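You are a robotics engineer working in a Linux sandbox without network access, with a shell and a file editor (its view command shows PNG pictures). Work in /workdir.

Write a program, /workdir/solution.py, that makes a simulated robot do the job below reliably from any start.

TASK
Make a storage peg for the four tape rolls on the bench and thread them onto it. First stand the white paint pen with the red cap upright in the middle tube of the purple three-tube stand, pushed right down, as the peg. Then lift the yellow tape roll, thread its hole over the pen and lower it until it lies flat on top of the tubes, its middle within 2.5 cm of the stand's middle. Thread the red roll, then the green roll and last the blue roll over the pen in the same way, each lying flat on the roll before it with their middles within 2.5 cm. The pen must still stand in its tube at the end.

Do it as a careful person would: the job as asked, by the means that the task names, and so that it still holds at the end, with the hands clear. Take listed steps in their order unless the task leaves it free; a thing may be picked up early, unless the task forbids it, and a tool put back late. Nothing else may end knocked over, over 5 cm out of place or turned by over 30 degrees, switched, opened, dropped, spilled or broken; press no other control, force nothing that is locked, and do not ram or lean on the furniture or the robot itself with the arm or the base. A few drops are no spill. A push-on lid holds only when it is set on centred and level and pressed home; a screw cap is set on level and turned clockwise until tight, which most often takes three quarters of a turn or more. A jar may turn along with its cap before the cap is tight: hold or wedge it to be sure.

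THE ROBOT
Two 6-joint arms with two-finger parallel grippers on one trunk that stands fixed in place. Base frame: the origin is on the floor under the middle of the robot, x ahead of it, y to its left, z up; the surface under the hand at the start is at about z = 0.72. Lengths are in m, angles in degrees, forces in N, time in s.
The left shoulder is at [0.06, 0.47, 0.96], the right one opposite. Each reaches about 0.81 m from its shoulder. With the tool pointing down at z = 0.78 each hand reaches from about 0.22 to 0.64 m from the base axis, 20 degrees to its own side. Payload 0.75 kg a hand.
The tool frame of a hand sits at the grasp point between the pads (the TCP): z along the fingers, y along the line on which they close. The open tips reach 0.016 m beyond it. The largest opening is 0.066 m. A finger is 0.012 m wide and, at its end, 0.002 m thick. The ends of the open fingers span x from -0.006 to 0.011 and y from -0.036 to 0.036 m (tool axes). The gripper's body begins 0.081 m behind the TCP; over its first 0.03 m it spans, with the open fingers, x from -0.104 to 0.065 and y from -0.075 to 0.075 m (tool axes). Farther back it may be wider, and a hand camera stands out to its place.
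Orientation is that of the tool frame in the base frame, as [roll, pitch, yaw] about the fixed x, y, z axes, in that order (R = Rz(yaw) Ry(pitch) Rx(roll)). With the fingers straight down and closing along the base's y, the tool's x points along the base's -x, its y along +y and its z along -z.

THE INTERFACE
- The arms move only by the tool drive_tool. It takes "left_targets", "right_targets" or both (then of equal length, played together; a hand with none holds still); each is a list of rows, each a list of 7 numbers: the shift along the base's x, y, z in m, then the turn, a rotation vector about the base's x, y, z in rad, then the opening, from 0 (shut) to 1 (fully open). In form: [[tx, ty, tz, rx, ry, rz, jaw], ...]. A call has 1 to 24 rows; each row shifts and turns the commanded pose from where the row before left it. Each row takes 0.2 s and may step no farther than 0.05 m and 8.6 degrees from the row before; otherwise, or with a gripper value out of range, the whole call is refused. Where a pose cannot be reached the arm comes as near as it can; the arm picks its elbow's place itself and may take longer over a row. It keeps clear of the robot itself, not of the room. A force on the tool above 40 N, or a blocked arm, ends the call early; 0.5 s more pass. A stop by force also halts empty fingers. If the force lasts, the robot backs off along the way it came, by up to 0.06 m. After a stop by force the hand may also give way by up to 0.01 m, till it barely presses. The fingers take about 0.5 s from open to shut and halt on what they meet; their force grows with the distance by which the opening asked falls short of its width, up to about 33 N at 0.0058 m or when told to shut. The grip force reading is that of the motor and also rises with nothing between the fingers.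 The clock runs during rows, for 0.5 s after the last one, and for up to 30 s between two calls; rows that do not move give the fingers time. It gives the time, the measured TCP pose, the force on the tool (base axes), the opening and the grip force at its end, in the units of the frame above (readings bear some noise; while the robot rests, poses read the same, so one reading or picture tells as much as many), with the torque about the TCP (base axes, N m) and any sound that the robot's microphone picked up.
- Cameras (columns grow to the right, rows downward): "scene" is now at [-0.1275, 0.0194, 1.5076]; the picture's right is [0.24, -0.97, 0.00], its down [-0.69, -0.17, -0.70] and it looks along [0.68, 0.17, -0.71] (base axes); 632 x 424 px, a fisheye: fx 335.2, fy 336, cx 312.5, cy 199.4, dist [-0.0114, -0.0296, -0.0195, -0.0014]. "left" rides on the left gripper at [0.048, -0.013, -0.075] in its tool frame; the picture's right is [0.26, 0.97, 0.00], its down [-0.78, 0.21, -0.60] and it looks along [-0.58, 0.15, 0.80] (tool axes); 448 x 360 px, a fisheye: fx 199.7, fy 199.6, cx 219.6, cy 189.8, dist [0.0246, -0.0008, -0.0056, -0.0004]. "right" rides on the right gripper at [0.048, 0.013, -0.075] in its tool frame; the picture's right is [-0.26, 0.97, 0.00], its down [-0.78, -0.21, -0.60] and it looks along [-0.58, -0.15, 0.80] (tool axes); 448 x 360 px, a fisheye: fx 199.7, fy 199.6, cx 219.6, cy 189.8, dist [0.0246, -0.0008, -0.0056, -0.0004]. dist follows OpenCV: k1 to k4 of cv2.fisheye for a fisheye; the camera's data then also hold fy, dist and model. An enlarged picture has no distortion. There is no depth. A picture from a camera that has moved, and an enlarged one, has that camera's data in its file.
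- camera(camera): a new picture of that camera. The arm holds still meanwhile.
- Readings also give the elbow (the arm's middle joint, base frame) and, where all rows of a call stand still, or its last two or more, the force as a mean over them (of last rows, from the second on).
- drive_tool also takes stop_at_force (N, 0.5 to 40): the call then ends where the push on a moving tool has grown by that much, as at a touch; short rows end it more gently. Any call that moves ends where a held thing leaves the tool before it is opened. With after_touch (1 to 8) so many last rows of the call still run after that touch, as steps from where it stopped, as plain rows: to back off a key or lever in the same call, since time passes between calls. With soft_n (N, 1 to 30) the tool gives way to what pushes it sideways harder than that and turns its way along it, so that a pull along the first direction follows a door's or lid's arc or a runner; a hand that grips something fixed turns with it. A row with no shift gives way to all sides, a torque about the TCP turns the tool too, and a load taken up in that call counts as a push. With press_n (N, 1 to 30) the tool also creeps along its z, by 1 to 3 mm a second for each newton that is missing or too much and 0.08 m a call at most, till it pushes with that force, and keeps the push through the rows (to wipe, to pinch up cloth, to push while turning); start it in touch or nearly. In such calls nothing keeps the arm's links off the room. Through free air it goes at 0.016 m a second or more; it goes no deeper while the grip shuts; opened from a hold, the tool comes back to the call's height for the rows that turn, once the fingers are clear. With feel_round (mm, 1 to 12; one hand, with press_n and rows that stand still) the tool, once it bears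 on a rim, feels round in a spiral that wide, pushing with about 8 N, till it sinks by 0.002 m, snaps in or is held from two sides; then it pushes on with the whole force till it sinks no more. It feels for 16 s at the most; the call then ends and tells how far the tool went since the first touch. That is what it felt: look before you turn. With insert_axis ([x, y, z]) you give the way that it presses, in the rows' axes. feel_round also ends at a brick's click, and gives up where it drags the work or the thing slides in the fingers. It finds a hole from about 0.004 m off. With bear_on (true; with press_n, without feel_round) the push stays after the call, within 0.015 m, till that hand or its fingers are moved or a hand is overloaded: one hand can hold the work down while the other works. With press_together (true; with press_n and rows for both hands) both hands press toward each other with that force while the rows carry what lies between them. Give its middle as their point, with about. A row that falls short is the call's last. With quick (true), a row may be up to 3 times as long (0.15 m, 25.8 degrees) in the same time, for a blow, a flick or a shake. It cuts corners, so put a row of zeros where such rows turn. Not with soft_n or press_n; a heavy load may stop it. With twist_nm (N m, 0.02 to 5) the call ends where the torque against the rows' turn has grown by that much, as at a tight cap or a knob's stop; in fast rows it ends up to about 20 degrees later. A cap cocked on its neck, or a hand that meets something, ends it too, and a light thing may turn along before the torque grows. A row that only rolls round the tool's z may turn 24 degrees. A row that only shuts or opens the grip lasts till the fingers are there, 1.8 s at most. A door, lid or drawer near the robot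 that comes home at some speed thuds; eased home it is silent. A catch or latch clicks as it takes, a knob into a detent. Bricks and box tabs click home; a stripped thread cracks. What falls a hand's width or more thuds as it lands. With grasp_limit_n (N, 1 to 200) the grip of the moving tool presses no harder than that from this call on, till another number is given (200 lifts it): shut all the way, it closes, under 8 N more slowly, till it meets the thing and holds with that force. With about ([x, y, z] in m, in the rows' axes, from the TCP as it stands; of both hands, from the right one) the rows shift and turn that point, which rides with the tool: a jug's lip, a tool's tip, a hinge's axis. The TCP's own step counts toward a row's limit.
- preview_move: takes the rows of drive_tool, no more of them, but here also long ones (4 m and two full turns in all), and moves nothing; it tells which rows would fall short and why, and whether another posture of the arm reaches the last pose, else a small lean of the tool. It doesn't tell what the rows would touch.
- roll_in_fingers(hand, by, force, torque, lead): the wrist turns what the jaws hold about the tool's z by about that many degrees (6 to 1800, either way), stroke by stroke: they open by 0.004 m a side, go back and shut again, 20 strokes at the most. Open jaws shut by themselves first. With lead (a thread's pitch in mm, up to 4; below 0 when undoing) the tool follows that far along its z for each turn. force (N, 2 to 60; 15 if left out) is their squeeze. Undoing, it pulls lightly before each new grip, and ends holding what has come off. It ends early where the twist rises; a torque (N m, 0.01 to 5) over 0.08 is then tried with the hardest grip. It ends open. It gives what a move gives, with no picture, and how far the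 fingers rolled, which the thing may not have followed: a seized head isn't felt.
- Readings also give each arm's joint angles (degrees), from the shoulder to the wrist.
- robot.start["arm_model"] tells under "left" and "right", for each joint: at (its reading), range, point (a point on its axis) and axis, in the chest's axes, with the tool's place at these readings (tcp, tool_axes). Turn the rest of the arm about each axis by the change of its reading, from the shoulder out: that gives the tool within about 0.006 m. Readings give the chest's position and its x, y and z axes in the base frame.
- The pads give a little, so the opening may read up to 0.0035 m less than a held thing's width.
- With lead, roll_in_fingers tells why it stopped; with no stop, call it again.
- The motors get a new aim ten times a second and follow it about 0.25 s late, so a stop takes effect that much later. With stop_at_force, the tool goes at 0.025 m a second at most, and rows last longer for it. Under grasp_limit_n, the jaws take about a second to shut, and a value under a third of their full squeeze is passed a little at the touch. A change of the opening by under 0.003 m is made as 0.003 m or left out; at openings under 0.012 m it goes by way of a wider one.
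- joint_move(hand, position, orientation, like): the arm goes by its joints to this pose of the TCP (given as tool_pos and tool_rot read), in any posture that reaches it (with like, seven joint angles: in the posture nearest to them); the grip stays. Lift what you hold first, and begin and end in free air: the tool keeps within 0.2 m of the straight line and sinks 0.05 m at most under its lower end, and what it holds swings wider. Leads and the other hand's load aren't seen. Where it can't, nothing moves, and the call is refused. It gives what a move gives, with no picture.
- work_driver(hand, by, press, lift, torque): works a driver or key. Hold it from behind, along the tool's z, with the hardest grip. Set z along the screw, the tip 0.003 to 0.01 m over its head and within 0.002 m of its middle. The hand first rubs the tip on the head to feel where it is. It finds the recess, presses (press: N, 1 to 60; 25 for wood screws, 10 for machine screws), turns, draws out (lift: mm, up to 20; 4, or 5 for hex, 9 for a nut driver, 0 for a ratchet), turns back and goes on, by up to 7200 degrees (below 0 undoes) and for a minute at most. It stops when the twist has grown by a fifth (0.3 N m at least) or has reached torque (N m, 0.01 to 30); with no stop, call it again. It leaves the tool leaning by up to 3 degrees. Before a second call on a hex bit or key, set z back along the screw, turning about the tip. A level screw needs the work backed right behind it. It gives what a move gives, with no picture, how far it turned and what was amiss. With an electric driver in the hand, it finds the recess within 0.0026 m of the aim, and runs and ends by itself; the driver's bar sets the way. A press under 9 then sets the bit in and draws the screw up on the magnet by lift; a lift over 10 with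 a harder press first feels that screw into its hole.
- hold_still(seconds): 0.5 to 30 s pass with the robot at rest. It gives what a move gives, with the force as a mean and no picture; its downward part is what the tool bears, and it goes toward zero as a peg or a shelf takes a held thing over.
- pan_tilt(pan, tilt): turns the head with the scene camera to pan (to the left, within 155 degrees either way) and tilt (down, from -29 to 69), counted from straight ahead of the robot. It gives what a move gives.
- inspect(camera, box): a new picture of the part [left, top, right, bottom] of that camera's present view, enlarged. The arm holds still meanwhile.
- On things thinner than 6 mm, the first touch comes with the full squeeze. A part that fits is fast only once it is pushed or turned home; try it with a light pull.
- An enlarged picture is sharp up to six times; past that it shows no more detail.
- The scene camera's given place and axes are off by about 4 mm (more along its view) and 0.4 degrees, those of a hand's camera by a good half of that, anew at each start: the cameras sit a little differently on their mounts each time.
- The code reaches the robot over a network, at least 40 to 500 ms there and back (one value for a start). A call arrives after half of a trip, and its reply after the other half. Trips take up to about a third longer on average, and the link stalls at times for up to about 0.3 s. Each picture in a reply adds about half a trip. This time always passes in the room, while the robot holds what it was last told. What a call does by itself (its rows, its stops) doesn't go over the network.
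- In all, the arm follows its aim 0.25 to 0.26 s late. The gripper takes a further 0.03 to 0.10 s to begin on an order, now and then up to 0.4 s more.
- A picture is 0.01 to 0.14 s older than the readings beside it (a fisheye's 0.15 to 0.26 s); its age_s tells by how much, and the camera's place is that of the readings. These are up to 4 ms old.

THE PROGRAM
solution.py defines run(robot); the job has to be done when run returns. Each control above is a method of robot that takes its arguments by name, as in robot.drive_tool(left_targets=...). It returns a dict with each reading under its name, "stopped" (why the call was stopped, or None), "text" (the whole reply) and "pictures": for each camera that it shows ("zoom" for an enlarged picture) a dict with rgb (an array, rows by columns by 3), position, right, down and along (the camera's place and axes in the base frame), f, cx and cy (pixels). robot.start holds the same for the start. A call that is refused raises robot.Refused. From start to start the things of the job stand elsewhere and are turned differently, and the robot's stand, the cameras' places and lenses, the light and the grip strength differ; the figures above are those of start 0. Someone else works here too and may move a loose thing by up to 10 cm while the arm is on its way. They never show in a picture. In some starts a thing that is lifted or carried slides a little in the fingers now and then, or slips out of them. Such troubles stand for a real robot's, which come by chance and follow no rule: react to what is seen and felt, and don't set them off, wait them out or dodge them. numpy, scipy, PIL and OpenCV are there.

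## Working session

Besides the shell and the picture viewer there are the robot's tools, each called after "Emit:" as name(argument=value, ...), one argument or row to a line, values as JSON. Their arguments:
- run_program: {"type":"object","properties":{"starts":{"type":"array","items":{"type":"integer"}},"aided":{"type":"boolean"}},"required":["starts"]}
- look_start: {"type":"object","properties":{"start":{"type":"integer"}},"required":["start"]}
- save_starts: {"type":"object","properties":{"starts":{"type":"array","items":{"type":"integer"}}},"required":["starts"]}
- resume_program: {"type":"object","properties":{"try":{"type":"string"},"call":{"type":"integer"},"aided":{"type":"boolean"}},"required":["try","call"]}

Start 0 reads:
time_s: 0.0
left_tool_pos: [0.4011, 0.2804, 0.971]
left_tool_rot: [179.7, -0.4, 179.9]
left_contact_force: [-0.3, 0.5, -0.2]
left_torque: [-0.04, -0.04, 0.01]
left_gripper_width: 0.0659
left_gripper_force: 0.1
left_joint angles: [29.1, 8.3, 0.0, 96.7, 0.0, 75.6, 29.0]
left_elbow: [0.1492, 0.42, 1.248]
right_tool_pos: [0.3452, -0.0769, 0.9909]
right_tool_rot: [-179.4, -0.5, 180.0]
right_contact_force: [-0.7, -0.5, 0.3]
right_torque: [0.01, -0.04, 0.01]
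right_gripper_width: 0.0659
right_gripper_force: 0.0
right_joint angles: [54.0, 26.8, 0.0, 65.1, 0.1, 88.9, 53.9]
right_elbow: [0.1709, -0.318, 1.2011]
chest position: [-0.0001, 0.0, 0.96]
chest axes: [[1.0, 0.0, 0.0], [0.0, 1.0, 0.0], [0.0, 0.0, 1.0]]
head pan, tilt: [13.7, 45.4]
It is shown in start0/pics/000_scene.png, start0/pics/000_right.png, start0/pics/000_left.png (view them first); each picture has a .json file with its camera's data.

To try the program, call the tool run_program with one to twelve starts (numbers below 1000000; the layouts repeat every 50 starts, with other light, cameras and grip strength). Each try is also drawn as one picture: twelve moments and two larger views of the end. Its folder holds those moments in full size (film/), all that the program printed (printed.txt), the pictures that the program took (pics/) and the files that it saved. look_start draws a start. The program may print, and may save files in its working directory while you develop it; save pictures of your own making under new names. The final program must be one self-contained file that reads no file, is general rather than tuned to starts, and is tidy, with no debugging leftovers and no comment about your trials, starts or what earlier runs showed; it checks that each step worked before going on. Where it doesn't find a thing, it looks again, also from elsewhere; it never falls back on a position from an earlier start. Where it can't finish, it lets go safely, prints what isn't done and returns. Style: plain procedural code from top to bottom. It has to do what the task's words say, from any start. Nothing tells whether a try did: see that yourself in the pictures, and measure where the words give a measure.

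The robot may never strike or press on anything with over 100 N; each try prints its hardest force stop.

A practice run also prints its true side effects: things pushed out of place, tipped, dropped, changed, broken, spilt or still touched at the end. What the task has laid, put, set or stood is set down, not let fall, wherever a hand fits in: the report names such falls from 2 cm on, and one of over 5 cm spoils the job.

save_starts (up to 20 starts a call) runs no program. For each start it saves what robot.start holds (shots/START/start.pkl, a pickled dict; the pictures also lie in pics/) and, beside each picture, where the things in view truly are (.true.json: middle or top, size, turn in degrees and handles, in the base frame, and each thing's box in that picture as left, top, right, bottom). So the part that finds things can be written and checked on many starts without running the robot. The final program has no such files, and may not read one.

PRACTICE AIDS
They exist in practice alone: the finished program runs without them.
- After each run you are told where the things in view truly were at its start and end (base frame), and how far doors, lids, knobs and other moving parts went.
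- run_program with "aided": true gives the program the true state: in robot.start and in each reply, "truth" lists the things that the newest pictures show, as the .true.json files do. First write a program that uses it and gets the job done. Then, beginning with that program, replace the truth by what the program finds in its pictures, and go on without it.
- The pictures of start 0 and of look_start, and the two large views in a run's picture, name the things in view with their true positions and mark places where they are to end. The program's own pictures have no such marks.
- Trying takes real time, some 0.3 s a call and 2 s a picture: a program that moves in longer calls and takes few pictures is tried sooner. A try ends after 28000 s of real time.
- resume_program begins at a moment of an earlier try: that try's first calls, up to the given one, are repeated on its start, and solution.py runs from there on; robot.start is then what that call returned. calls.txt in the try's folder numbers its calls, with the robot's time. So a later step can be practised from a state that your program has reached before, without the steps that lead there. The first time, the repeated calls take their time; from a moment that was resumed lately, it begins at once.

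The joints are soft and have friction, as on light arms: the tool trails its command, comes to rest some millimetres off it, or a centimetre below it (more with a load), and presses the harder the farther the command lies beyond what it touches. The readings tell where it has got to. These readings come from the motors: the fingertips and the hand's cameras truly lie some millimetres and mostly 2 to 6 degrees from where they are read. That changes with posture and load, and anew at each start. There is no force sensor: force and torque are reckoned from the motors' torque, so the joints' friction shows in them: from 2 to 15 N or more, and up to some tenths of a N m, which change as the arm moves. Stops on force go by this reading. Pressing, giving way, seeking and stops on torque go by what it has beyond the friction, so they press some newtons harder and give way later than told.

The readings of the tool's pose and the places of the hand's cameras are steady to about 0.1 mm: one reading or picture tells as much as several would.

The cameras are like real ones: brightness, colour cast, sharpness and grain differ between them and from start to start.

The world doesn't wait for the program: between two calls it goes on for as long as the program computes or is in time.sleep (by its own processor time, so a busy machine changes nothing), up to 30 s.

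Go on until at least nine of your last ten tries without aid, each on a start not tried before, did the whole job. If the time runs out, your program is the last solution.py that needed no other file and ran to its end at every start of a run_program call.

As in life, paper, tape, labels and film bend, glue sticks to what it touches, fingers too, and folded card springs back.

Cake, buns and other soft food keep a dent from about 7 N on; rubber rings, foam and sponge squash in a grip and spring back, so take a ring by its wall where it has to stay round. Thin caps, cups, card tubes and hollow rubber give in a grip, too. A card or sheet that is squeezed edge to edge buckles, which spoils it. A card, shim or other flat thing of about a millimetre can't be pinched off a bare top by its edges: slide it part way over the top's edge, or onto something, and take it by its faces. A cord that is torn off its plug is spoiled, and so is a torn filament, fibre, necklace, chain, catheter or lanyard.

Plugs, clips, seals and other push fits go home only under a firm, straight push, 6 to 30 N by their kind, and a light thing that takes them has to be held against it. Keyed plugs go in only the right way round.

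```bash
cd /workdir; ls -laR . | head -50; for f in start0/pics/*.json; do echo $f; cat $f; echo; done; nproc; python3 -c "import cv2,scipy,numpy;print(cv2.__version__,scipy.__version__,numpy.__version__)"
```

```text
.:
total 16
drwxr-xr-x  4 agent agent 4096 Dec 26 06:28 .
drwxr-xr-x 22 root  root  4096 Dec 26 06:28 ..
drwxr-xr-x  2 agent agent 4096 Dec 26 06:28 pics
drwxr-xr-x  3 agent agent 4096 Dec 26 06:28 start0

./pics:
total 8
drwxr-xr-x 2 agent agent 4096 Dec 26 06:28 .
drwxr-xr-x 4 agent agent 4096 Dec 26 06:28 ..

./start0:
total 12
drwxr-xr-x 3 agent agent 4096 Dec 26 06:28 .
drwxr-xr-x 4 agent agent 4096 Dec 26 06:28 ..
drwxr-xr-x 2 agent agent 4096 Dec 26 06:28 pics

./start0/pics:
total 932
drwxr-xr-x 2 agent agent   4096 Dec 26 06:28 .
drwxr-xr-x 3 agent agent   4096 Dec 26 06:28 ..
-rw-r--r-- 1 agent agent    273 Jan  1  1970 000_left.json
-rw-r--r-- 1 agent agent 260264 Jan  1  1970 000_left.png
-rw-r--r-- 1 agent agent    277 Jan  1  1970 000_right.json
-rw-r--r-- 1 agent agent 265166 Jan  1  1970 000_right.png
-rw-r--r-- 1 agent agent    277 Jan  1  1970 000_scene.json
-rw-r--r-- 1 agent agent 403747 Jan  1  1970 000_scene.png
start0/pics/000_left.json
{"position": [0.3538, 0.2683, 1.0468], "right": [-0.2542, 0.9671, 0.0064], "down": [0.7805, 0.2012, 0.5919], "along": [0.5711, 0.1555, -0.806], "f": 199.7, "cx": 219.6, "cy": 189.8, "fy": 199.6, "dist": [0.0246, -0.0008, -0.0056, -0.0004], "model": "fisheye", "age_s": 0.2}
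start0/pics/000_right.json
{"position": [0.2981, -0.0633, 1.0658], "right": [0.2564, 0.9665, -0.0121], "down": [0.781, -0.1997, 0.5918], "along": [0.5695, -0.1613, -0.806], "f": 199.7, "cx": 219.6, "cy": 189.8, "fy": 199.6, "dist": [0.0246, -0.0008, -0.0056, -0.0004], "model": "fisheye", "age_s": 0.175}
start0/pics/000_scene.json
{"position": [-0.1275, 0.0194, 1.5076], "right": [0.237, -0.9715, 0.0], "down": [-0.6913, -0.1686, -0.7027], "along": [0.6827, 0.1665, -0.7115], "f": 335.2, "cx": 312.5, "cy": 199.4, "fy": 336.0, "dist": [-0.0114, -0.0296, -0.0195, -0.0014], "model": "fisheye", "age_s": 0.206}
2
4.12.0 1.16.1 2.3.5
```

View /workdir/start0/pics/000_scene.png

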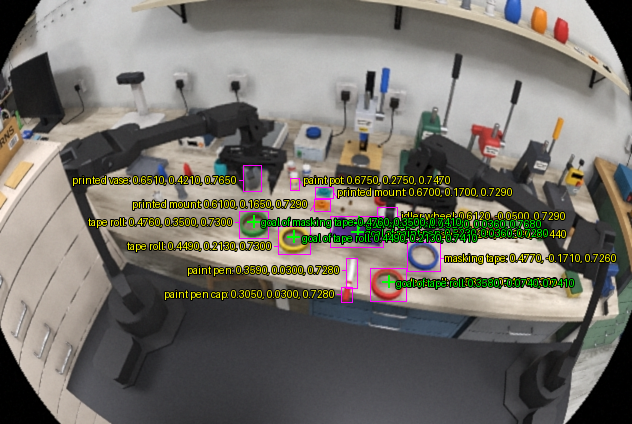

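View /workdir/start0/pics/000_right.png

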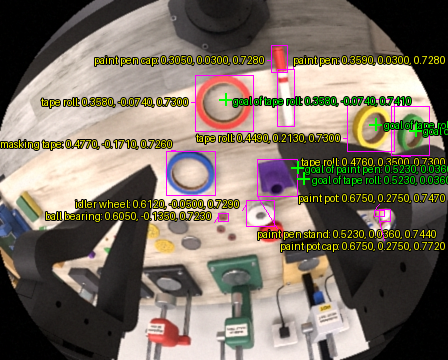

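View /workdir/start0/pics/000_left.png

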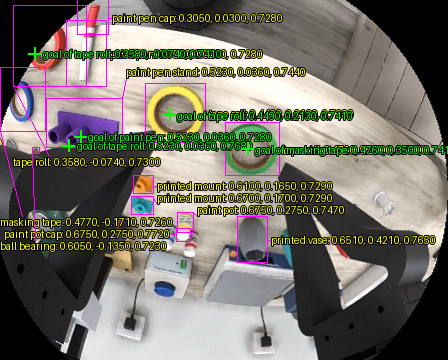

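Emit:
save_starts(
  starts=[0,1,2,3,4,5,6,7,8,9,10,11,12,13,14,15,16,17,18,19],
)

```text
shots/0: start.pkl, pics/000_scene.true.json, pics/000_right.true.json, pics/000_left.true.json
shots/1: start.pkl, pics/000_scene.true.json, pics/000_right.true.json, pics/000_left.true.json
shots/2: start.pkl, pics/000_scene.true.json, pics/000_right.true.json, pics/000_left.true.json
shots/3: start.pkl, pics/000_scene.true.json, pics/000_right.true.json, pics/000_left.true.json
shots/4: start.pkl, pics/000_scene.true.json, pics/000_right.true.json, pics/000_left.true.json
shots/5: start.pkl, pics/000_scene.true.json, pics/000_right.true.json, pics/000_left.true.json
shots/6: start.pkl, pics/000_scene.true.json, pics/000_right.true.json, pics/000_left.true.json
shots/7: start.pkl, pics/000_scene.true.json, pics/000_right.true.json, pics/000_left.true.json
shots/8: start.pkl, pics/000_scene.true.json, pics/000_right.true.json, pics/000_left.true.json
shots/9: start.pkl, pics/000_scene.true.json, pics/000_right.true.json, pics/000_left.true.json
shots/10: start.pkl, pics/000_scene.true.json, pics/000_right.true.json, pics/000_left.true.json
shots/11: start.pkl, pics/000_scene.true.json, pics/000_right.true.json, pics/000_left.true.json
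shots/12: start.pkl, pics/000_scene.true.json, pics/000_right.true.json, pics/000_left.true.json
shots/13: start.pkl, pics/000_scene.true.json, pics/000_right.true.json, pics/000_left.true.json
shots/14: start.pkl, pics/000_scene.true.json, pics/000_right.true.json, pics/000_left.true.json
shots/15: start.pkl, pics/000_scene.true.json, pics/000_right.true.json, pics/000_left.true.json
shots/16: start.pkl, pics/000_scene.true.json, pics/000_right.true.json, pics/000_left.true.json
shots/17: start.pkl, pics/000_scene.true.json, pics/000_right.true.json, pics/000_left.true.json
shots/18: start.pkl, pics/000_scene.true.json, pics/000_right.true.json, pics/000_left.true.json
shots/19: start.pkl, pics/000_scene.true.json, pics/000_right.true.json, pics/000_left.true.json
```

```bash
cd /workdir; ls -R shots/0; cat shots/0/pics/000_scene.true.json; echo; python3 -c "
import pickle
d=pickle.load(open('shots/0/start.pkl','rb'))
for k,v in d.items():
    if k=='pictures':
        for c,p in v.items(): print(c,{a:(b if a!='rgb' else b.shape) for a,b in p.items()})
    else: print(k,':',v)
"
```

```text
shots/0:
pics
start.pkl

shots/0/pics:
000_left.json
000_left.png
000_left.true.json
000_right.json
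000_right.png
000_right.true.json
000_scene.json
000_scene.png
000_scene.true.json
{"time_s": 0.0, "things": [{"name": "paint pen", "centre": [0.359, 0.03, 0.728], "size": [0.016, 0.016, 0.123], "yaw": -90.0, "tilt": 90, "foot_top_z": [0.72, 0.736], "box": [346, 258, 357, 288]}, {"name": "paint pen stand middle well", "top": [0.523, 0.036, 0.728], "size": [0.022, 0.022], "yaw": 90.0}, {"name": "tape roll", "centre": [0.449, 0.213, 0.73], "size": [0.09, 0.09, 0.02], "yaw": -5.0, "tilt": 0, "foot_top_z": [0.72, 0.74], "box": [278, 226, 310, 254]}, {"name": "assembly bench", "top": [0.71, 0.0, 0.72], "size": [0.76, 2.06], "yaw": 0.0}, {"name": "tape roll", "centre": [0.358, -0.074, 0.73], "size": [0.09, 0.09, 0.02], "yaw": 88.0, "tilt": 0, "foot_top_z": [0.72, 0.74], "box": [370, 268, 406, 301]}, {"name": "tape roll", "centre": [0.476, 0.35, 0.73], "size": [0.09, 0.09, 0.02], "yaw": -88.0, "tilt": 0, "foot_top_z": [0.72, 0.74], "box": [239, 211, 268, 238]}, {"name": "masking tape", "centre": [0.477, -0.171, 0.726], "size": [0.096, 0.096, 0.012], "yaw": -6.0, "tilt": 0, "foot_top_z": [0.72, 0.732], "box": [407, 242, 440, 271]}, {"name": "paint pen cap", "centre": [0.305, 0.03, 0.728], "size": [0.018, 0.018, 0.04], "yaw": -90.0, "tilt": 90, "foot_top_z": [0.72, 0.737], "box": [341, 287, 352, 302]}, {"name": "paint pen stand", "centre": [0.523, 0.036, 0.744], "size": [0.15, 0.07, 0.048], "yaw": 90.0, "tilt": 0, "foot_top_z": [0.72, 0.768], "box": [330, 216, 383, 247]}, {"name": "paint pot cap", "centre": [0.675, 0.275, 0.772], "size": [0.026, 0.026, 0.013], "yaw": -92.0, "tilt": 0, "foot_top_z": [0.766, 0.779]}, {"name": "printed mount", "centre": [0.61, 0.165, 0.729], "size": [0.05, 0.036, 0.018], "yaw": -88.0, "tilt": 0, "foot_top_z": [0.72, 0.738], "box": [314, 199, 330, 211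]}, {"name": "printed vase", "centre": [0.651, 0.421, 0.765], "size": [0.061, 0.062, 0.09], "yaw": 20.0, "tilt": 0, "foot_top_z": [0.72, 0.81], "box": [243, 165, 261, 191]}, {"name": "paint pot", "centre": [0.675, 0.275, 0.747], "size": [0.03, 0.03, 0.055], "yaw": -92.0, "tilt": 0, "foot_top_z": [0.72, 0.775], "box": [290, 178, 299, 190]}, {"name": "idler wheel", "centre": [0.612, -0.05, 0.729], "size": [0.056, 0.056, 0.018], "yaw": -88.0, "tilt": 0, "foot_top_z": [0.72, 0.738], "box": [377, 207, 397, 225]}, {"name": "ball bearing", "centre": [0.605, -0.135, 0.723], "size": [0.022, 0.022, 0.007], "yaw": -92.0, "tilt": 0, "foot_top_z": [0.72, 0.727]}, {"name": "printed mount", "centre": [0.67, 0.17, 0.729], "size": [0.05, 0.036, 0.018], "yaw": -95.0, "tilt": 0, "foot_top_z": [0.72, 0.738], "box": [315, 187, 333, 198]}]}
stopped : None
text : time_s: 0.0
left_tool_pos: [0.4011, 0.2804, 0.971]
left_tool_rot: [179.7, -0.4, 179.9]
left_contact_force: [-0.3, 0.5, -0.2]
left_torque: [-0.04, -0.04, 0.01]
left_gripper_width: 0.0659
left_gripper_force: 0.1
left_joint angles: [29.1, 8.3, 0.0, 96.7, 0.0, 75.6, 29.0]
left_elbow: [0.1492, 0.42, 1.248]
right_tool_pos: [0.3452, -0.0769, 0.9909]
right_tool_rot: [-179.4, -0.5, 180.0]
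right_contact_force: [-0.7, -0.5, 0.3]
right_torque: [0.01, -0.04, 0.01]
right_gripper_width: 0.0659
right_gripper_force: 0.0
right_joint angles: [54.0, 26.8, 0.0, 65.1, 0.1, 88.9, 53.9]
right_elbow: [0.1709, -0.318, 1.2011]
chest position: [-0.0001, 0.0, 0.96]
chest axes: [[1.0, 0.0, 0.0], [0.0, 1.0, 0.0], [0.0, 0.0, 1.0]]
head pan, tilt: [13.7, 45.4]
time_s : 0.0
left_tool_pos : [0.4011, 0.2804, 0.971]
left_tool_rot : [179.7, -0.4, 179.9]
left_contact_force : [-0.3, 0.5, -0.2]
left_torque : [-0.04, -0.04, 0.01]
left_gripper_width : 0.0659
left_gripper_force : 0.1
left_joint angles : [29.1, 8.3, 0.0, 96.7, 0.0, 75.6, 29.0]
left_elbow : [0.1492, 0.42, 1.248]
right_tool_pos : [0.3452, -0.0769, 0.9909]
right_tool_rot : [-179.4, -0.5, 180.0]
right_contact_force : [-0.7, -0.5, 0.3]
right_torque : [0.01, -0.04, 0.01]
right_gripper_width : 0.0659
right_gripper_force : 0.0
right_joint angles : [54.0, 26.8, 0.0, 65.1, 0.1, 88.9, 53.9]
right_elbow : [0.1709, -0.318, 1.2011]
chest position : [-0.0001, 0.0, 0.96]
chest axes : [[1.0, 0.0, 0.0], [0.0, 1.0, 0.0], [0.0, 0.0, 1.0]]
head pan, tilt : [13.7, 45.4]
scene {'position': array([-0.1275,  0.0194,  1.5076]), 'right': array([ 0.237 , -0.9715,  0.    ]), 'down': array([-0.6913, -0.1686, -0.7027]), 'along': array([ 0.6827,  0.1665, -0.7115]), 'f': 335.2, 'cx': 312.5, 'cy': 199.4, 'fy': 336.0, 'dist': array([-0.0114, -0.0296, -0.0195, -0.0014]), 'model': 'fisheye', 'age_s': 0.206, 'rgb': (424, 632, 3)}
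right {'position': array([ 0.2981, -0.0633,  1.0658]), 'right': array([ 0.2564,  0.9665, -0.0121]), 'down': array([ 0.781 , -0.1997,  0.5918]), 'along': array([ 0.5695, -0.1613, -0.806 ]), 'f': 199.7, 'cx': 219.6, 'cy': 189.8, 'fy': 199.6, 'dist': array([ 0.0246, -0.0008, -0.0056, -0.0004]), 'model': 'fisheye', 'age_s': 0.175, 'rgb': (360, 448, 3)}
left {'position': array([0.3538, 0.2683, 1.0468]), 'right': array([-0.2542,  0.9671,  0.0064]), 'down': array([0.7805, 0.2012, 0.5919]), 'along': array([ 0.5711,  0.1555, -0.806 ]), 'f': 199.7, 'cx': 219.6, 'cy': 189.8, 'fy': 199.6, 'dist': array([ 0.0246, -0.0008, -0.0056, -0.0004]), 'model': 'fisheye', 'age_s': 0.2, 'rgb': (360, 448, 3)}
arm_model : {'left': {'at': [29.1, 8.29, 0.0, 96.66, -0.01, 75.61, 28.99], 'range': [[-175.0, 175.0], [-104.0, 70.0], [0.0, 0.0], [2.0, 178.0], [-175.0, 175.0], [-105.0, 126.0], [-175.0, 175.0]], 'point': [[0.06, 0.47, -0.048], [0.06, 0.47, 0.0], [0.06, 0.47, 0.0], [0.1493, 0.4203, 0.2883], [0.3181, 0.3263, 0.2367], [0.4026, 0.2794, 0.2109], [0.4017, 0.2799, 0.1061]], 'axis': [[0.0, 0.0, -1.0], [0.4863, 0.8738, 0.0], [0.0, 0.0, 0.0], [0.4863, 0.8738, 0.0], [-0.8442, 0.4698, 0.258], [0.4863, 0.8738, 0.0002], [0.0084, -0.005, 1.0]], 'slides': [False, False, False, False, False, False, False], 'tcp': [0.4009, 0.2804, 0.0111], 'tool_axes': [[-1.0, 0.0011, 0.0077], [0.0011, 1.0, 0.005], [-0.0076, 0.005, -1.0]]}, 'right': {'at': [53.98, 26.83, 0.0, 65.11, 0.11, 88.85, 53.94], 'range': [[-175.0, 175.0], [-104.0, 70.0], [0.0, 0.0], [2.0, 178.0], [-175.0, 175.0], [-105.0, 126.0], [-175.0, 175.0]], 'point': [[0.06, -0.47, -0.0481], [0.06, -0.47, 0.0], [0.06, -0.47, 0.0], [0.1709, -0.3175, 0.2408], [0.2884, -0.1558, 0.2341], [0.3472, -0.075, 0.2307], [0.3462, -0.076, 0.126]], 'axis': [[0.0, 0.0, 1.0],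 [-0.8088, 0.5881, 0.0], [0.0, 0.0, 0.0], [-0.8088, 0.5881, 0.0], [0.5877, 0.8084, -0.0338], [-0.8088, 0.5881, 0.002], [-0.0097, -0.01, -0.9999]], 'slides': [False, False, False, False, False, False, False], 'tcp': [0.3453, -0.077, 0.031], 'tool_axes': [[-1.0, 0.0002, 0.0089], [0.0001, 1.0, -0.01], [-0.0089, -0.01, -0.9999]]}}
```

Emit:
save_starts(
  starts=[20,21,22,23,24,25,26,27,28,29,30,31,32,33,34,35,36,37,38,39],
)

```text
shots/20: start.pkl, pics/000_scene.true.json, pics/000_right.true.json, pics/000_left.true.json
shots/21: start.pkl, pics/000_scene.true.json, pics/000_right.true.json, pics/000_left.true.json
shots/22: start.pkl, pics/000_scene.true.json, pics/000_right.true.json, pics/000_left.true.json
shots/23: start.pkl, pics/000_scene.true.json, pics/000_right.true.json, pics/000_left.true.json
shots/24: start.pkl, pics/000_scene.true.json, pics/000_right.true.json, pics/000_left.true.json
shots/25: start.pkl, pics/000_scene.true.json, pics/000_right.true.json, pics/000_left.true.json
shots/26: start.pkl, pics/000_scene.true.json, pics/000_right.true.json, pics/000_left.true.json
shots/27: start.pkl, pics/000_scene.true.json, pics/000_right.true.json, pics/000_left.true.json
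shots/28: start.pkl, pics/000_scene.true.json, pics/000_right.true.json, pics/000_left.true.json
shots/29: start.pkl, pics/000_scene.true.json, pics/000_right.true.json, pics/000_left.true.json
shots/30: start.pkl, pics/000_scene.true.json, pics/000_right.true.json, pics/000_left.true.json
shots/31: start.pkl, pics/000_scene.true.json, pics/000_right.true.json, pics/000_left.true.json
shots/32: start.pkl, pics/000_scene.true.json, pics/000_right.true.json, pics/000_left.true.json
shots/33: start.pkl, pics/000_scene.true.json, pics/000_right.true.json, pics/000_left.true.json
shots/34: start.pkl, pics/000_scene.true.json, pics/000_right.true.json, pics/000_left.true.json
shots/35: start.pkl, pics/000_scene.true.json, pics/000_right.true.json, pics/000_left.true.json
shots/36: start.pkl, pics/000_scene.true.json, pics/000_right.true.json, pics/000_left.true.json
shots/37: start.pkl, pics/000_scene.true.json, pics/000_right.true.json, pics/000_left.true.json
shots/38: start.pkl, pics/000_scene.true.json, pics/000_right.true.json, pics/000_left.true.json
shots/39: start.pkl, pics/000_scene.true.json, pics/000_right.true.json, pics/000_left.true.json
```

```bash
cd /workdir; cat > summ.py <<'E'
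import pickle,json,numpy as np
for s in range(40):
    d=pickle.load(open(f'shots/{s}/start.pkl','rb'))
    T={}
    for c in ('scene','left','right'):
        for t in json.load(open(f'shots/{s}/pics/000_{c}.true.json'))['things']:
            T[(t['name'],tuple(t.get('centre',t.get('top'))))]=t
    out=[]
    for (n,c),t in sorted(T.items()):
        if n in('paint pen','paint pen cap','paint pen stand','tape roll','masking tape'):
            out.append(f"{n[-5:]} {c[0]:.3f},{c[1]:.3f},{c[2]:.3f}"+(f" y{t['yaw']:.0f}" if 'pen' in n else '')+(f" {t['size']}" if s<3 else ''))
    print(s,d['head pan, tilt'],d['left_tool_pos'],d['right_tool_pos'],'\n   ',' | '.join(out))
E
python3 summ.py
python3 - <<'E'
import pickle,cv2,numpy as np
ims=[]
for s in range(6):
    d=pickle.load(open(f'/workdir/shots/{s}/start.pkl','rb'))
    ims.append(d['pictures']['scene']['rgb'][:,:,::-1])
cv2.imwrite('/workdir/m.png',np.vstack([np.hstack(ims[i:i+2]) for i in (0,2,4)]))
E
```

```text
0 [13.7, 45.4] [0.4011, 0.2804, 0.971] [0.3452, -0.0769, 0.9909] 
     tape 0.477,-0.171,0.726 [0.096, 0.096, 0.012] | t pen 0.359,0.030,0.728 y-90 [0.016, 0.016, 0.123] | n cap 0.305,0.030,0.728 y-90 [0.018, 0.018, 0.04] | stand 0.523,0.036,0.744 y90 [0.15, 0.07, 0.048] |  roll 0.358,-0.074,0.730 [0.09, 0.09, 0.02] |  roll 0.449,0.213,0.730 [0.09, 0.09, 0.02] |  roll 0.476,0.350,0.730 [0.09, 0.09, 0.02]
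1 [0.2, 52.4] [0.4507, 0.3949, 1.0262] [0.2895, -0.0128, 1.0383] 
     tape 0.450,-0.150,0.726 [0.096, 0.096, 0.012] | t pen 0.309,0.080,0.728 y-90 [0.016, 0.016, 0.123] | n cap 0.255,0.080,0.728 y-90 [0.018, 0.018, 0.04] | stand 0.439,0.066,0.744 y90 [0.15, 0.07, 0.048] |  roll 0.317,-0.010,0.730 [0.09, 0.09, 0.02] |  roll 0.332,0.235,0.730 [0.09, 0.09, 0.02] |  roll 0.427,0.459,0.730 [0.09, 0.09, 0.02]
2 [-9.9, 49.6] [0.3788, 0.298, 0.9465] [0.3997, -0.1199, 0.9461] 
     tape 0.500,-0.219,0.726 [0.096, 0.096, 0.012] | t pen 0.359,0.080,0.728 y-90 [0.016, 0.016, 0.123] | n cap 0.305,0.080,0.728 y-90 [0.018, 0.018, 0.04] | stand 0.477,0.103,0.744 y90 [0.15, 0.07, 0.048] |  roll 0.365,0.288,0.730 [0.09, 0.09, 0.02] |  roll 0.400,-0.100,0.730 [0.09, 0.09, 0.02] |  roll 0.513,0.364,0.730 [0.09, 0.09, 0.02]
3 [33.8, 54.6] [0.406, 0.2583, 0.9974] [0.3416, -0.091, 1.0102] 
     tape 0.450,-0.200,0.726 | t pen 0.309,0.030,0.728 y-90 | n cap 0.255,0.030,0.728 y-90 | stand 0.478,0.106,0.744 y90 |  roll 0.308,0.263,0.730 |  roll 0.338,-0.111,0.730 |  roll 0.541,0.285,0.730
4 [8.3, 51.7] [0.375, 0.1849, 0.9446] [0.345, -0.0773, 0.974] 
     tape 0.450,-0.200,0.726 | t pen 0.309,0.030,0.728 y-90 | n cap 0.255,0.030,0.728 y-90 | stand 0.436,-0.009,0.744 y90 |  roll 0.348,0.226,0.730 |  roll 0.350,-0.150,0.730 |  roll 0.449,0.387,0.730
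5 [9.9, 56.1] [0.3311, 0.1252, 0.9965] [0.3988, -0.1236, 0.9602] 
     tape 0.466,-0.316,0.726 | t pen 0.309,-0.020,0.728 y-90 | n cap 0.255,-0.020,0.728 y-90 | stand 0.448,0.038,0.744 y90 |  roll 0.318,0.175,0.730 |  roll 0.368,-0.149,0.730 |  roll 0.517,0.251,0.730
6 [7.8, 54.6] [0.389, 0.1527, 0.965] [0.3679, -0.1987, 1.0048] 
     tape 0.401,-0.204,0.726 | t pen 0.259,-0.020,0.728 y-90 | stand 0.400,-0.068,0.744 y90 |  roll 0.268,-0.139,0.730 |  roll 0.279,0.142,0.730 |  roll 0.454,0.323,0.730
7 [1.9, 45.1] [0.3793, 0.1768, 1.0014] [0.333, -0.1189, 1.029] 
     tape 0.471,-0.336,0.726 | t pen 0.309,0.030,0.728 y-90 | n cap 0.255,0.030,0.728 y-90 | stand 0.463,-0.049,0.744 y90 |  roll 0.317,-0.055,0.730 |  roll 0.455,0.114,0.730 |  roll 0.549,0.317,0.730
8 [27.7, 45.8] [0.3658, 0.2027, 0.9847] [0.3443, -0.0828, 1.008] 
     tape 0.467,-0.185,0.726 | t pen 0.309,0.030,0.728 y-90 | n cap 0.255,0.030,0.728 y-90 | stand 0.467,0.029,0.744 y90 |  roll 0.331,0.240,0.730 |  roll 0.338,-0.095,0.730 |  roll 0.389,0.363,0.730
9 [-5.8, 39.5] [0.4218, 0.2998, 1.0311] [0.2817, -0.0668, 0.9629] 
     tape 0.500,-0.150,0.726 | t pen 0.359,0.080,0.728 y-90 | n cap 0.305,0.080,0.728 y-90 | stand 0.500,0.103,0.744 y90 |  roll 0.380,-0.028,0.730 |  roll 0.410,0.285,0.730 |  roll 0.462,0.427,0.730
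10 [6.1, 65.6] [0.3761, 0.182, 0.9813] [0.3814, -0.1715, 0.9543] 
     tape 0.505,-0.281,0.726 | t pen 0.359,0.030,0.728 y-90 | n cap 0.305,0.030,0.728 y-90 | stand 0.521,-0.036,0.744 y90 |  roll 0.362,0.247,0.730 |  roll 0.400,-0.150,0.730 |  roll 0.542,0.274,0.730
11 [2.8, 33.7] [0.3975, 0.2506, 1.0066] [0.4028, -0.1115, 0.9524] 
     tape 0.450,-0.200,0.726 | t pen 0.309,0.030,0.728 y-90 | n cap 0.255,0.030,0.728 y-90 | stand 0.455,0.090,0.744 y90 |  roll 0.310,-0.042,0.730 |  roll 0.316,0.230,0.730 |  roll 0.515,0.269,0.730
12 [28.0, 58.0] [0.3211, 0.1499, 1.0205] [0.3939, -0.1398, 0.9515] 
     tape 0.498,-0.308,0.726 | t pen 0.359,0.030,0.728 y-90 | n cap 0.305,0.030,0.728 y-90 | stand 0.515,0.018,0.744 y90 |  roll 0.359,0.271,0.730 |  roll 0.384,-0.141,0.730 |  roll 0.483,0.386,0.730
13 [2.0, 53.5] [0.3361, 0.112, 0.9982] [0.3897, -0.2327, 0.9584] 
     tape 0.410,-0.381,0.726 | t pen 0.309,-0.070,0.728 y-90 | n cap 0.255,-0.070,0.728 y-90 | stand 0.460,-0.086,0.744 y90 |  roll 0.327,0.157,0.730 |  roll 0.350,-0.250,0.730 |  roll 0.446,0.256,0.730
14 [18.7, 37.7] [0.3591, 0.2143, 0.9799] [0.2816, -0.0671, 0.9136] 
     tape 0.470,-0.219,0.726 | t pen 0.309,0.030,0.728 y-90 | n cap 0.255,0.030,0.728 y-90 | stand 0.452,0.049,0.744 y90 |  roll 0.330,-0.124,0.730 |  roll 0.330,0.227,0.730 |  roll 0.478,0.390,0.730
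15 [5.3, 64.8] [0.3925, 0.3141, 1.0151] [0.346, -0.0745, 0.9628] 
     tape 0.450,-0.150,0.726 | t pen 0.309,0.080,0.728 y-90 | n cap 0.255,0.080,0.728 y-90 | stand 0.457,0.082,0.744 y90 |  roll 0.326,0.257,0.730 |  roll 0.334,-0.023,0.730 |  roll 0.452,0.335,0.730
16 [6.4, 53.4] [0.3701, 0.1939, 1.0227] [0.3833, -0.1676, 0.9688] 
     tape 0.418,-0.207,0.726 | t pen 0.259,0.030,0.728 y-90 | stand 0.409,-0.039,0.744 y90 |  roll 0.300,-0.150,0.730 |  roll 0.303,0.244,0.730 |  roll 0.350,0.369,0.730
17 [9.2, 35.9] [0.3372, 0.1084, 1.0016] [0.4226, -0.2351, 0.9456] 
     tape 0.493,-0.322,0.726 | t pen 0.359,-0.020,0.728 y-90 | n cap 0.305,-0.020,0.728 y-90 | stand 0.488,-0.046,0.744 y90 |  roll 0.399,-0.184,0.730 |  roll 0.476,0.132,0.730 |  roll 0.524,0.276,0.730
18 [-12.1, 63.2] [0.4659, 0.3366, 0.9425] [0.3997, -0.1218, 0.9542] 
     tape 0.450,-0.200,0.726 | t pen 0.309,0.030,0.728 y-90 |  roll 0.335,-0.098,0.730 |  roll 0.339,0.234,0.730 |  roll 0.489,0.393,0.730
19 [-7.3, 58.4] [0.4174, 0.2689, 1.0015] [0.2791, -0.0757, 0.9672] 
     tape 0.466,-0.201,0.726 | t pen 0.309,0.080,0.728 y-90 | n cap 0.255,0.080,0.728 y-90 | stand 0.435,0.091,0.744 y90 |  roll 0.312,0.290,0.730 |  roll 0.350,-0.100,0.730 |  roll 0.492,0.444,0.730
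20 [1.8, 68.8] [0.4328, 0.2076, 0.9446] [0.3722, -0.1884, 0.9636] 
     tape 0.500,-0.250,0.726 | t pen 0.359,-0.020,0.728 y-90 | n cap 0.305,-0.020,0.728 y-90 | stand 0.502,-0.096,0.744 y90 |  roll 0.372,-0.184,0.730 |  roll 0.403,0.205,0.730 |  roll 0.487,0.346,0.730
21 [13.4, 35.9] [0.3789, 0.3418, 1.0057] [0.3479, -0.0663, 1.0016] 
     tape 0.451,-0.162,0.726 | t pen 0.309,0.080,0.728 y-90 | n cap 0.255,0.080,0.728 y-90 | stand 0.463,0.047,0.744 y90 |  roll 0.324,0.269,0.730 |  roll 0.328,-0.072,0.730 |  roll 0.416,0.453,0.730
22 [9.7, 39.2] [0.3985, 0.2415, 0.9663] [0.3344, -0.1165, 0.9854] 
     tape 0.466,-0.217,0.726 | t pen 0.359,0.030,0.728 y-90 | n cap 0.305,0.030,0.728 y-90 | stand 0.510,0.025,0.744 y90 |  roll 0.353,-0.070,0.730 |  roll 0.374,0.208,0.730 |  roll 0.568,0.286,0.730
23 [0.5, 46.4] [0.4686, 0.2812, 0.9395] [0.3483, -0.0632, 0.9604] 
     tape 0.515,-0.188,0.726 | t pen 0.359,0.080,0.728 y-90 | n cap 0.305,0.080,0.728 y-90 | stand 0.518,0.115,0.744 y90 |  roll 0.392,0.294,0.730 |  roll 0.400,-0.100,0.730 |  roll 0.526,0.374,0.730
24 [18.0, 54.3] [0.4255, 0.1904, 0.9403] [0.3698, -0.1948, 1.0194] 
     tape 0.441,-0.307,0.726 | t pen 0.359,-0.020,0.728 y-90 | n cap 0.305,-0.020,0.728 y-90 | stand 0.518,0.019,0.744 y90 |  roll 0.380,0.162,0.730 |  roll 0.435,-0.165,0.730 |  roll 0.510,0.306,0.730
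25 [-2.9, 34.0] [0.3966, 0.1318, 0.9391] [0.398, -0.2223, 0.9389] 
     tape 0.444,-0.367,0.726 | t pen 0.309,-0.020,0.728 y-90 | n cap 0.255,-0.020,0.728 y-90 | stand 0.447,-0.055,0.744 y90 |  roll 0.350,-0.200,0.730 |  roll 0.380,0.166,0.730 |  roll 0.522,0.208,0.730
26 [-24.2, 55.9] [0.3762, 0.1829, 1.0106] [0.388, -0.155, 0.9785] 
     tape 0.410,-0.210,0.726 | t pen 0.259,-0.020,0.728 y-90 | stand 0.393,-0.066,0.744 y90 |  roll 0.286,0.255,0.730 |  roll 0.300,-0.200,0.730 |  roll 0.444,0.320,0.730
27 [1.3, 51.1] [0.4172, 0.3681, 1.0388] [0.2866, -0.0413, 0.9457] 
     tape 0.470,-0.154,0.726 | t pen 0.309,0.080,0.728 y-90 | n cap 0.255,0.080,0.728 y-90 | stand 0.462,0.075,0.744 y90 |  roll 0.320,0.280,0.730 |  roll 0.350,-0.100,0.730 |  roll 0.495,0.441,0.730
28 [27.8, 58.8] [0.3488, 0.2313, 1.0173] [0.4053, -0.1014, 0.9546] 
     tape 0.450,-0.200,0.726 | t pen 0.309,0.030,0.728 y-90 | n cap 0.255,0.030,0.728 y-90 | stand 0.422,0.078,0.744 y90 |  roll 0.323,-0.071,0.730 |  roll 0.351,0.334,0.730 |  roll 0.484,0.376,0.730
29 [2.9, 59.5] [0.3718, 0.1922, 1.029] [0.35, -0.0495, 0.9868] 
     tape 0.356,-0.229,0.726 | t pen 0.259,0.030,0.728 y-90 | n cap 0.205,0.030,0.728 y-90 | stand 0.379,0.067,0.744 y90 |  roll 0.255,-0.105,0.730 |  roll 0.270,0.237,0.730 |  roll 0.396,0.325,0.730
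30 [-5.0, 68.8] [0.3699, 0.2794, 1.0278] [0.3454, -0.0765, 1.0082] 
     tape 0.419,-0.255,0.726 | t pen 0.309,0.080,0.728 y-90 | n cap 0.255,0.080,0.728 y-90 | stand 0.444,0.064,0.744 y90 |  roll 0.309,-0.101,0.730 |  roll 0.324,0.277,0.730 |  roll 0.400,0.412,0.730
31 [25.5, 38.7] [0.3739, 0.1867, 0.9343] [0.3974, -0.1276, 0.9358] 
     tape 0.468,-0.271,0.726 | t pen 0.309,-0.020,0.728 y-90 | n cap 0.255,-0.020,0.728 y-90 | stand 0.486,0.010,0.744 y90 |  roll 0.370,0.170,0.730 |  roll 0.379,-0.158,0.730 |  roll 0.474,0.346,0.730
32 [-15.9, 42.8] [0.3849, 0.1633, 0.9409] [0.3327, -0.121, 1.0153] 
     tape 0.462,-0.176,0.726 | t pen 0.309,0.030,0.728 y-90 | n cap 0.255,0.030,0.728 y-90 | stand 0.460,-0.001,0.744 y90 |  roll 0.320,-0.142,0.730 |  roll 0.347,0.217,0.730 |  roll 0.482,0.319,0.730
33 [23.4, 49.1] [0.4122, 0.3477, 1.0035] [0.2886, -0.0205, 0.9434] 
     tape 0.450,-0.150,0.726 | t pen 0.309,0.080,0.728 y-90 | n cap 0.255,0.080,0.728 y-90 | stand 0.441,0.135,0.744 y90 |  roll 0.333,-0.067,0.730 |  roll 0.343,0.241,0.730 |  roll 0.396,0.441,0.730
34 [27.0, 64.3] [0.3802, 0.1749, 0.9897] [0.3353, -0.1139, 1.0416] 
     tape 0.458,-0.227,0.726 | t pen 0.309,0.030,0.728 y-90 | n cap 0.255,0.030,0.728 y-90 | stand 0.473,-0.002,0.744 y90 |  roll 0.350,-0.150,0.730 |  roll 0.387,0.212,0.730 |  roll 0.403,0.338,0.730
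35 [18.4, 46.5] [0.4595, 0.3203, 0.9548] [0.3435, -0.0839, 0.9935] 
     tape 0.450,-0.200,0.726 | t pen 0.309,0.030,0.728 y-90 | n cap 0.255,0.030,0.728 y-90 | stand 0.429,0.010,0.744 y90 |  roll 0.316,-0.154,0.730 |  roll 0.365,0.273,0.730 |  roll 0.445,0.409,0.730
36 [-14.5, 63.9] [0.4027, 0.111, 0.9524] [0.4095, -0.2049, 0.9441] 
     tape 0.450,-0.250,0.726 | t pen 0.309,-0.020,0.728 y-90 | n cap 0.255,-0.020,0.728 y-90 | stand 0.439,-0.052,0.744 y90 |  roll 0.337,-0.194,0.730 |  roll 0.452,0.126,0.730 |  roll 0.524,0.249,0.730
37 [-12.0, 46.0] [0.3907, 0.2198, 1.0253] [0.3809, -0.1714, 0.9358] 
     tape 0.508,-0.264,0.726 | t pen 0.359,0.030,0.728 y-90 | n cap 0.305,0.030,0.728 y-90 | stand 0.498,-0.011,0.744 y90 |  roll 0.362,-0.137,0.730 |  roll 0.396,0.223,0.730 |  roll 0.509,0.406,0.730
38 [19.1, 67.0] [0.3941, 0.1387, 0.9495] [0.3218, -0.1473, 1.0056] 
     tape 0.358,-0.309,0.726 | t pen 0.259,-0.020,0.728 y-90 | stand 0.373,0.014,0.744 y90 |  roll 0.296,0.189,0.730 |  roll 0.333,-0.192,0.730 |  roll 0.417,0.340,0.730
39 [1.5, 68.0] [0.3993, 0.2758, 0.9541] [0.3471, -0.066, 0.9873] 
     tape 0.395,-0.221,0.726 | t pen 0.359,0.080,0.728 y-90 | n cap 0.305,0.080,0.728 y-90 | stand 0.471,0.132,0.744 y90 |  roll 0.390,0.284,0.730 |  roll 0.405,-0.084,0.730 |  roll 0.543,0.307,0.730
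```

View /workdir/m.png

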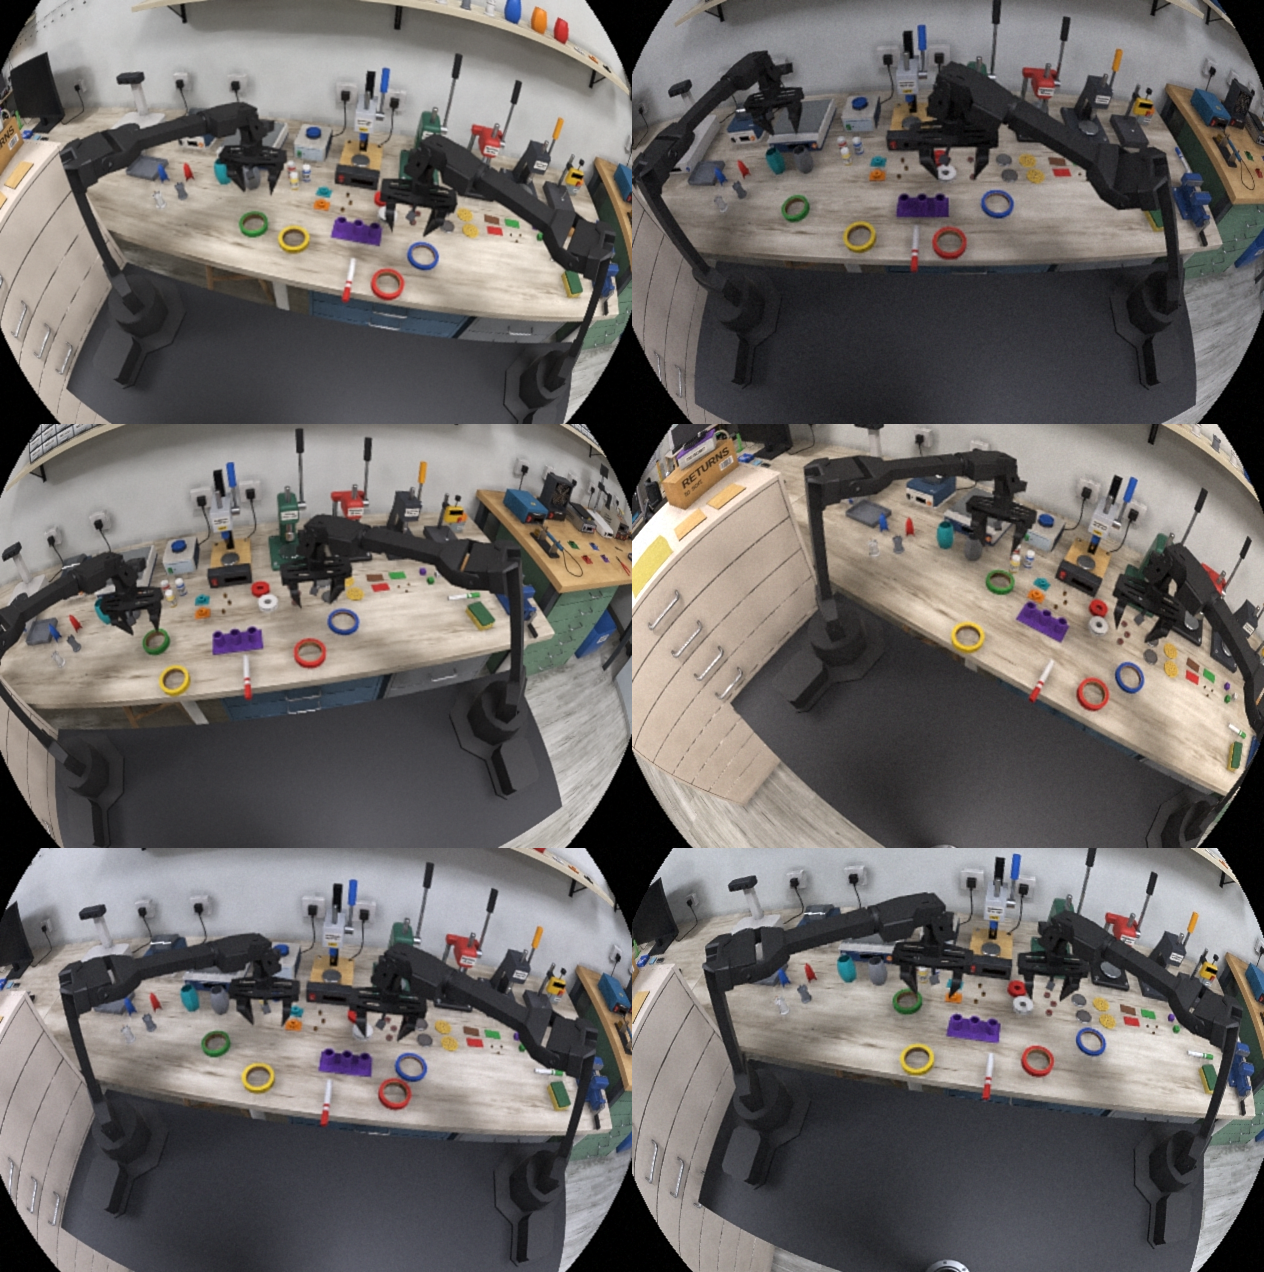

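```bash
cd /workdir; python3 - <<'E'
import pickle,cv2,numpy as np
ims=[]
for s in range(3):
    d=pickle.load(open(f'/workdir/shots/{s}/start.pkl','rb'))
    ims.append(np.hstack([d['pictures'][c]['rgb'][:,:,::-1] for c in ('left','right')]))
cv2.imwrite('/workdir/m.png',cv2.resize(np.vstack(ims),None,fx=1.4,fy=1.4,interpolation=cv2.INTER_CUBIC))
import json
for s in range(3):
  for c in ('left','right','scene'):
    for t in json.load(open(f'shots/{s}/pics/000_{c}.true.json'))['things']:
        if 'well' in t['name'] or 'bench' in t['name']: print(s,c,t)
E
cat > solution.py <<'E'
import numpy as np
def run(robot):
    r=robot.inspect(camera='scene',box=[300,195,420,315])
    print(r['text'])
    r=robot.inspect(camera='scene',box=[322,205,392,255])
    r=robot.inspect(camera='right',box=[240,140,340,215])
    print({k:v for k,v in r['pictures']['zoom'].items() if k!='rgb'}, r['pictures']['zoom']['rgb'].shape)
    r=robot.inspect(camera='right',box=[190,35,320,140])
    r=robot.inspect(camera='left',box=[30,80,130,160])
    r=robot.inspect(camera='left',box=[0,0,448,360])
    print({k:v for k,v in r['pictures']['zoom'].items() if k!='rgb'}, r['pictures']['zoom']['rgb'].shape)
    r=robot.drive_tool(right_targets=[[0,0,0,0,0,0,0]]*3)
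    print(r['text']); print(r.keys(), r.get('pictures',{}).keys())
    r=robot.camera(camera='right')
    print(r['text']); print(r.keys(), r.get('pictures',{}).keys())
    r=robot.preview_move(right_targets=[[0,0,-0.1,0,1.5,0,0]])
    print(r)
E
```

```text
0 left {'name': 'paint pen stand middle well', 'top': [0.523, 0.036, 0.728], 'size': [0.022, 0.022], 'yaw': 90.0}
0 left {'name': 'assembly bench', 'top': [0.71, 0.0, 0.72], 'size': [0.76, 2.06], 'yaw': 0.0}
0 right {'name': 'paint pen stand middle well', 'top': [0.523, 0.036, 0.728], 'size': [0.022, 0.022], 'yaw': 90.0}
0 right {'name': 'assembly bench', 'top': [0.71, 0.0, 0.72], 'size': [0.76, 2.06], 'yaw': 0.0}
0 scene {'name': 'paint pen stand middle well', 'top': [0.523, 0.036, 0.728], 'size': [0.022, 0.022], 'yaw': 90.0}
0 scene {'name': 'assembly bench', 'top': [0.71, 0.0, 0.72], 'size': [0.76, 2.06], 'yaw': 0.0}
1 left {'name': 'paint pen stand middle well', 'top': [0.439, 0.066, 0.728], 'size': [0.022, 0.022], 'yaw': 90.0}
1 left {'name': 'assembly bench', 'top': [0.66, 0.05, 0.72], 'size': [0.76, 2.06], 'yaw': 0.0}
1 right {'name': 'paint pen stand middle well', 'top': [0.439, 0.066, 0.728], 'size': [0.022, 0.022], 'yaw': 90.0}
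1 right {'name': 'assembly bench', 'top': [0.66, 0.05, 0.72], 'size': [0.76, 2.06], 'yaw': 0.0}
1 scene {'name': 'paint pen stand middle well', 'top': [0.439, 0.066, 0.728], 'size': [0.022, 0.022], 'yaw': 90.0}
1 scene {'name': 'assembly bench', 'top': [0.66, 0.05, 0.72], 'size': [0.76, 2.06], 'yaw': 0.0}
2 left {'name': 'paint pen stand middle well', 'top': [0.477, 0.103, 0.728], 'size': [0.022, 0.022], 'yaw': 90.0}
2 left {'name': 'assembly bench', 'top': [0.71, 0.05, 0.72], 'size': [0.76, 2.06], 'yaw': 0.0}
2 right {'name': 'paint pen stand middle well', 'top': [0.477, 0.103, 0.728], 'size': [0.022, 0.022], 'yaw': 90.0}
2 right {'name': 'assembly bench', 'top': [0.71, 0.05, 0.72], 'size': [0.76, 2.06], 'yaw': 0.0}
2 scene {'name': 'paint pen stand middle well', 'top': [0.477, 0.103, 0.728], 'size': [0.022, 0.022], 'yaw': 90.0}
2 scene {'name': 'assembly bench', 'top': [0.71, 0.05, 0.72], 'size': [0.76, 2.06], 'yaw': 0.0}
```

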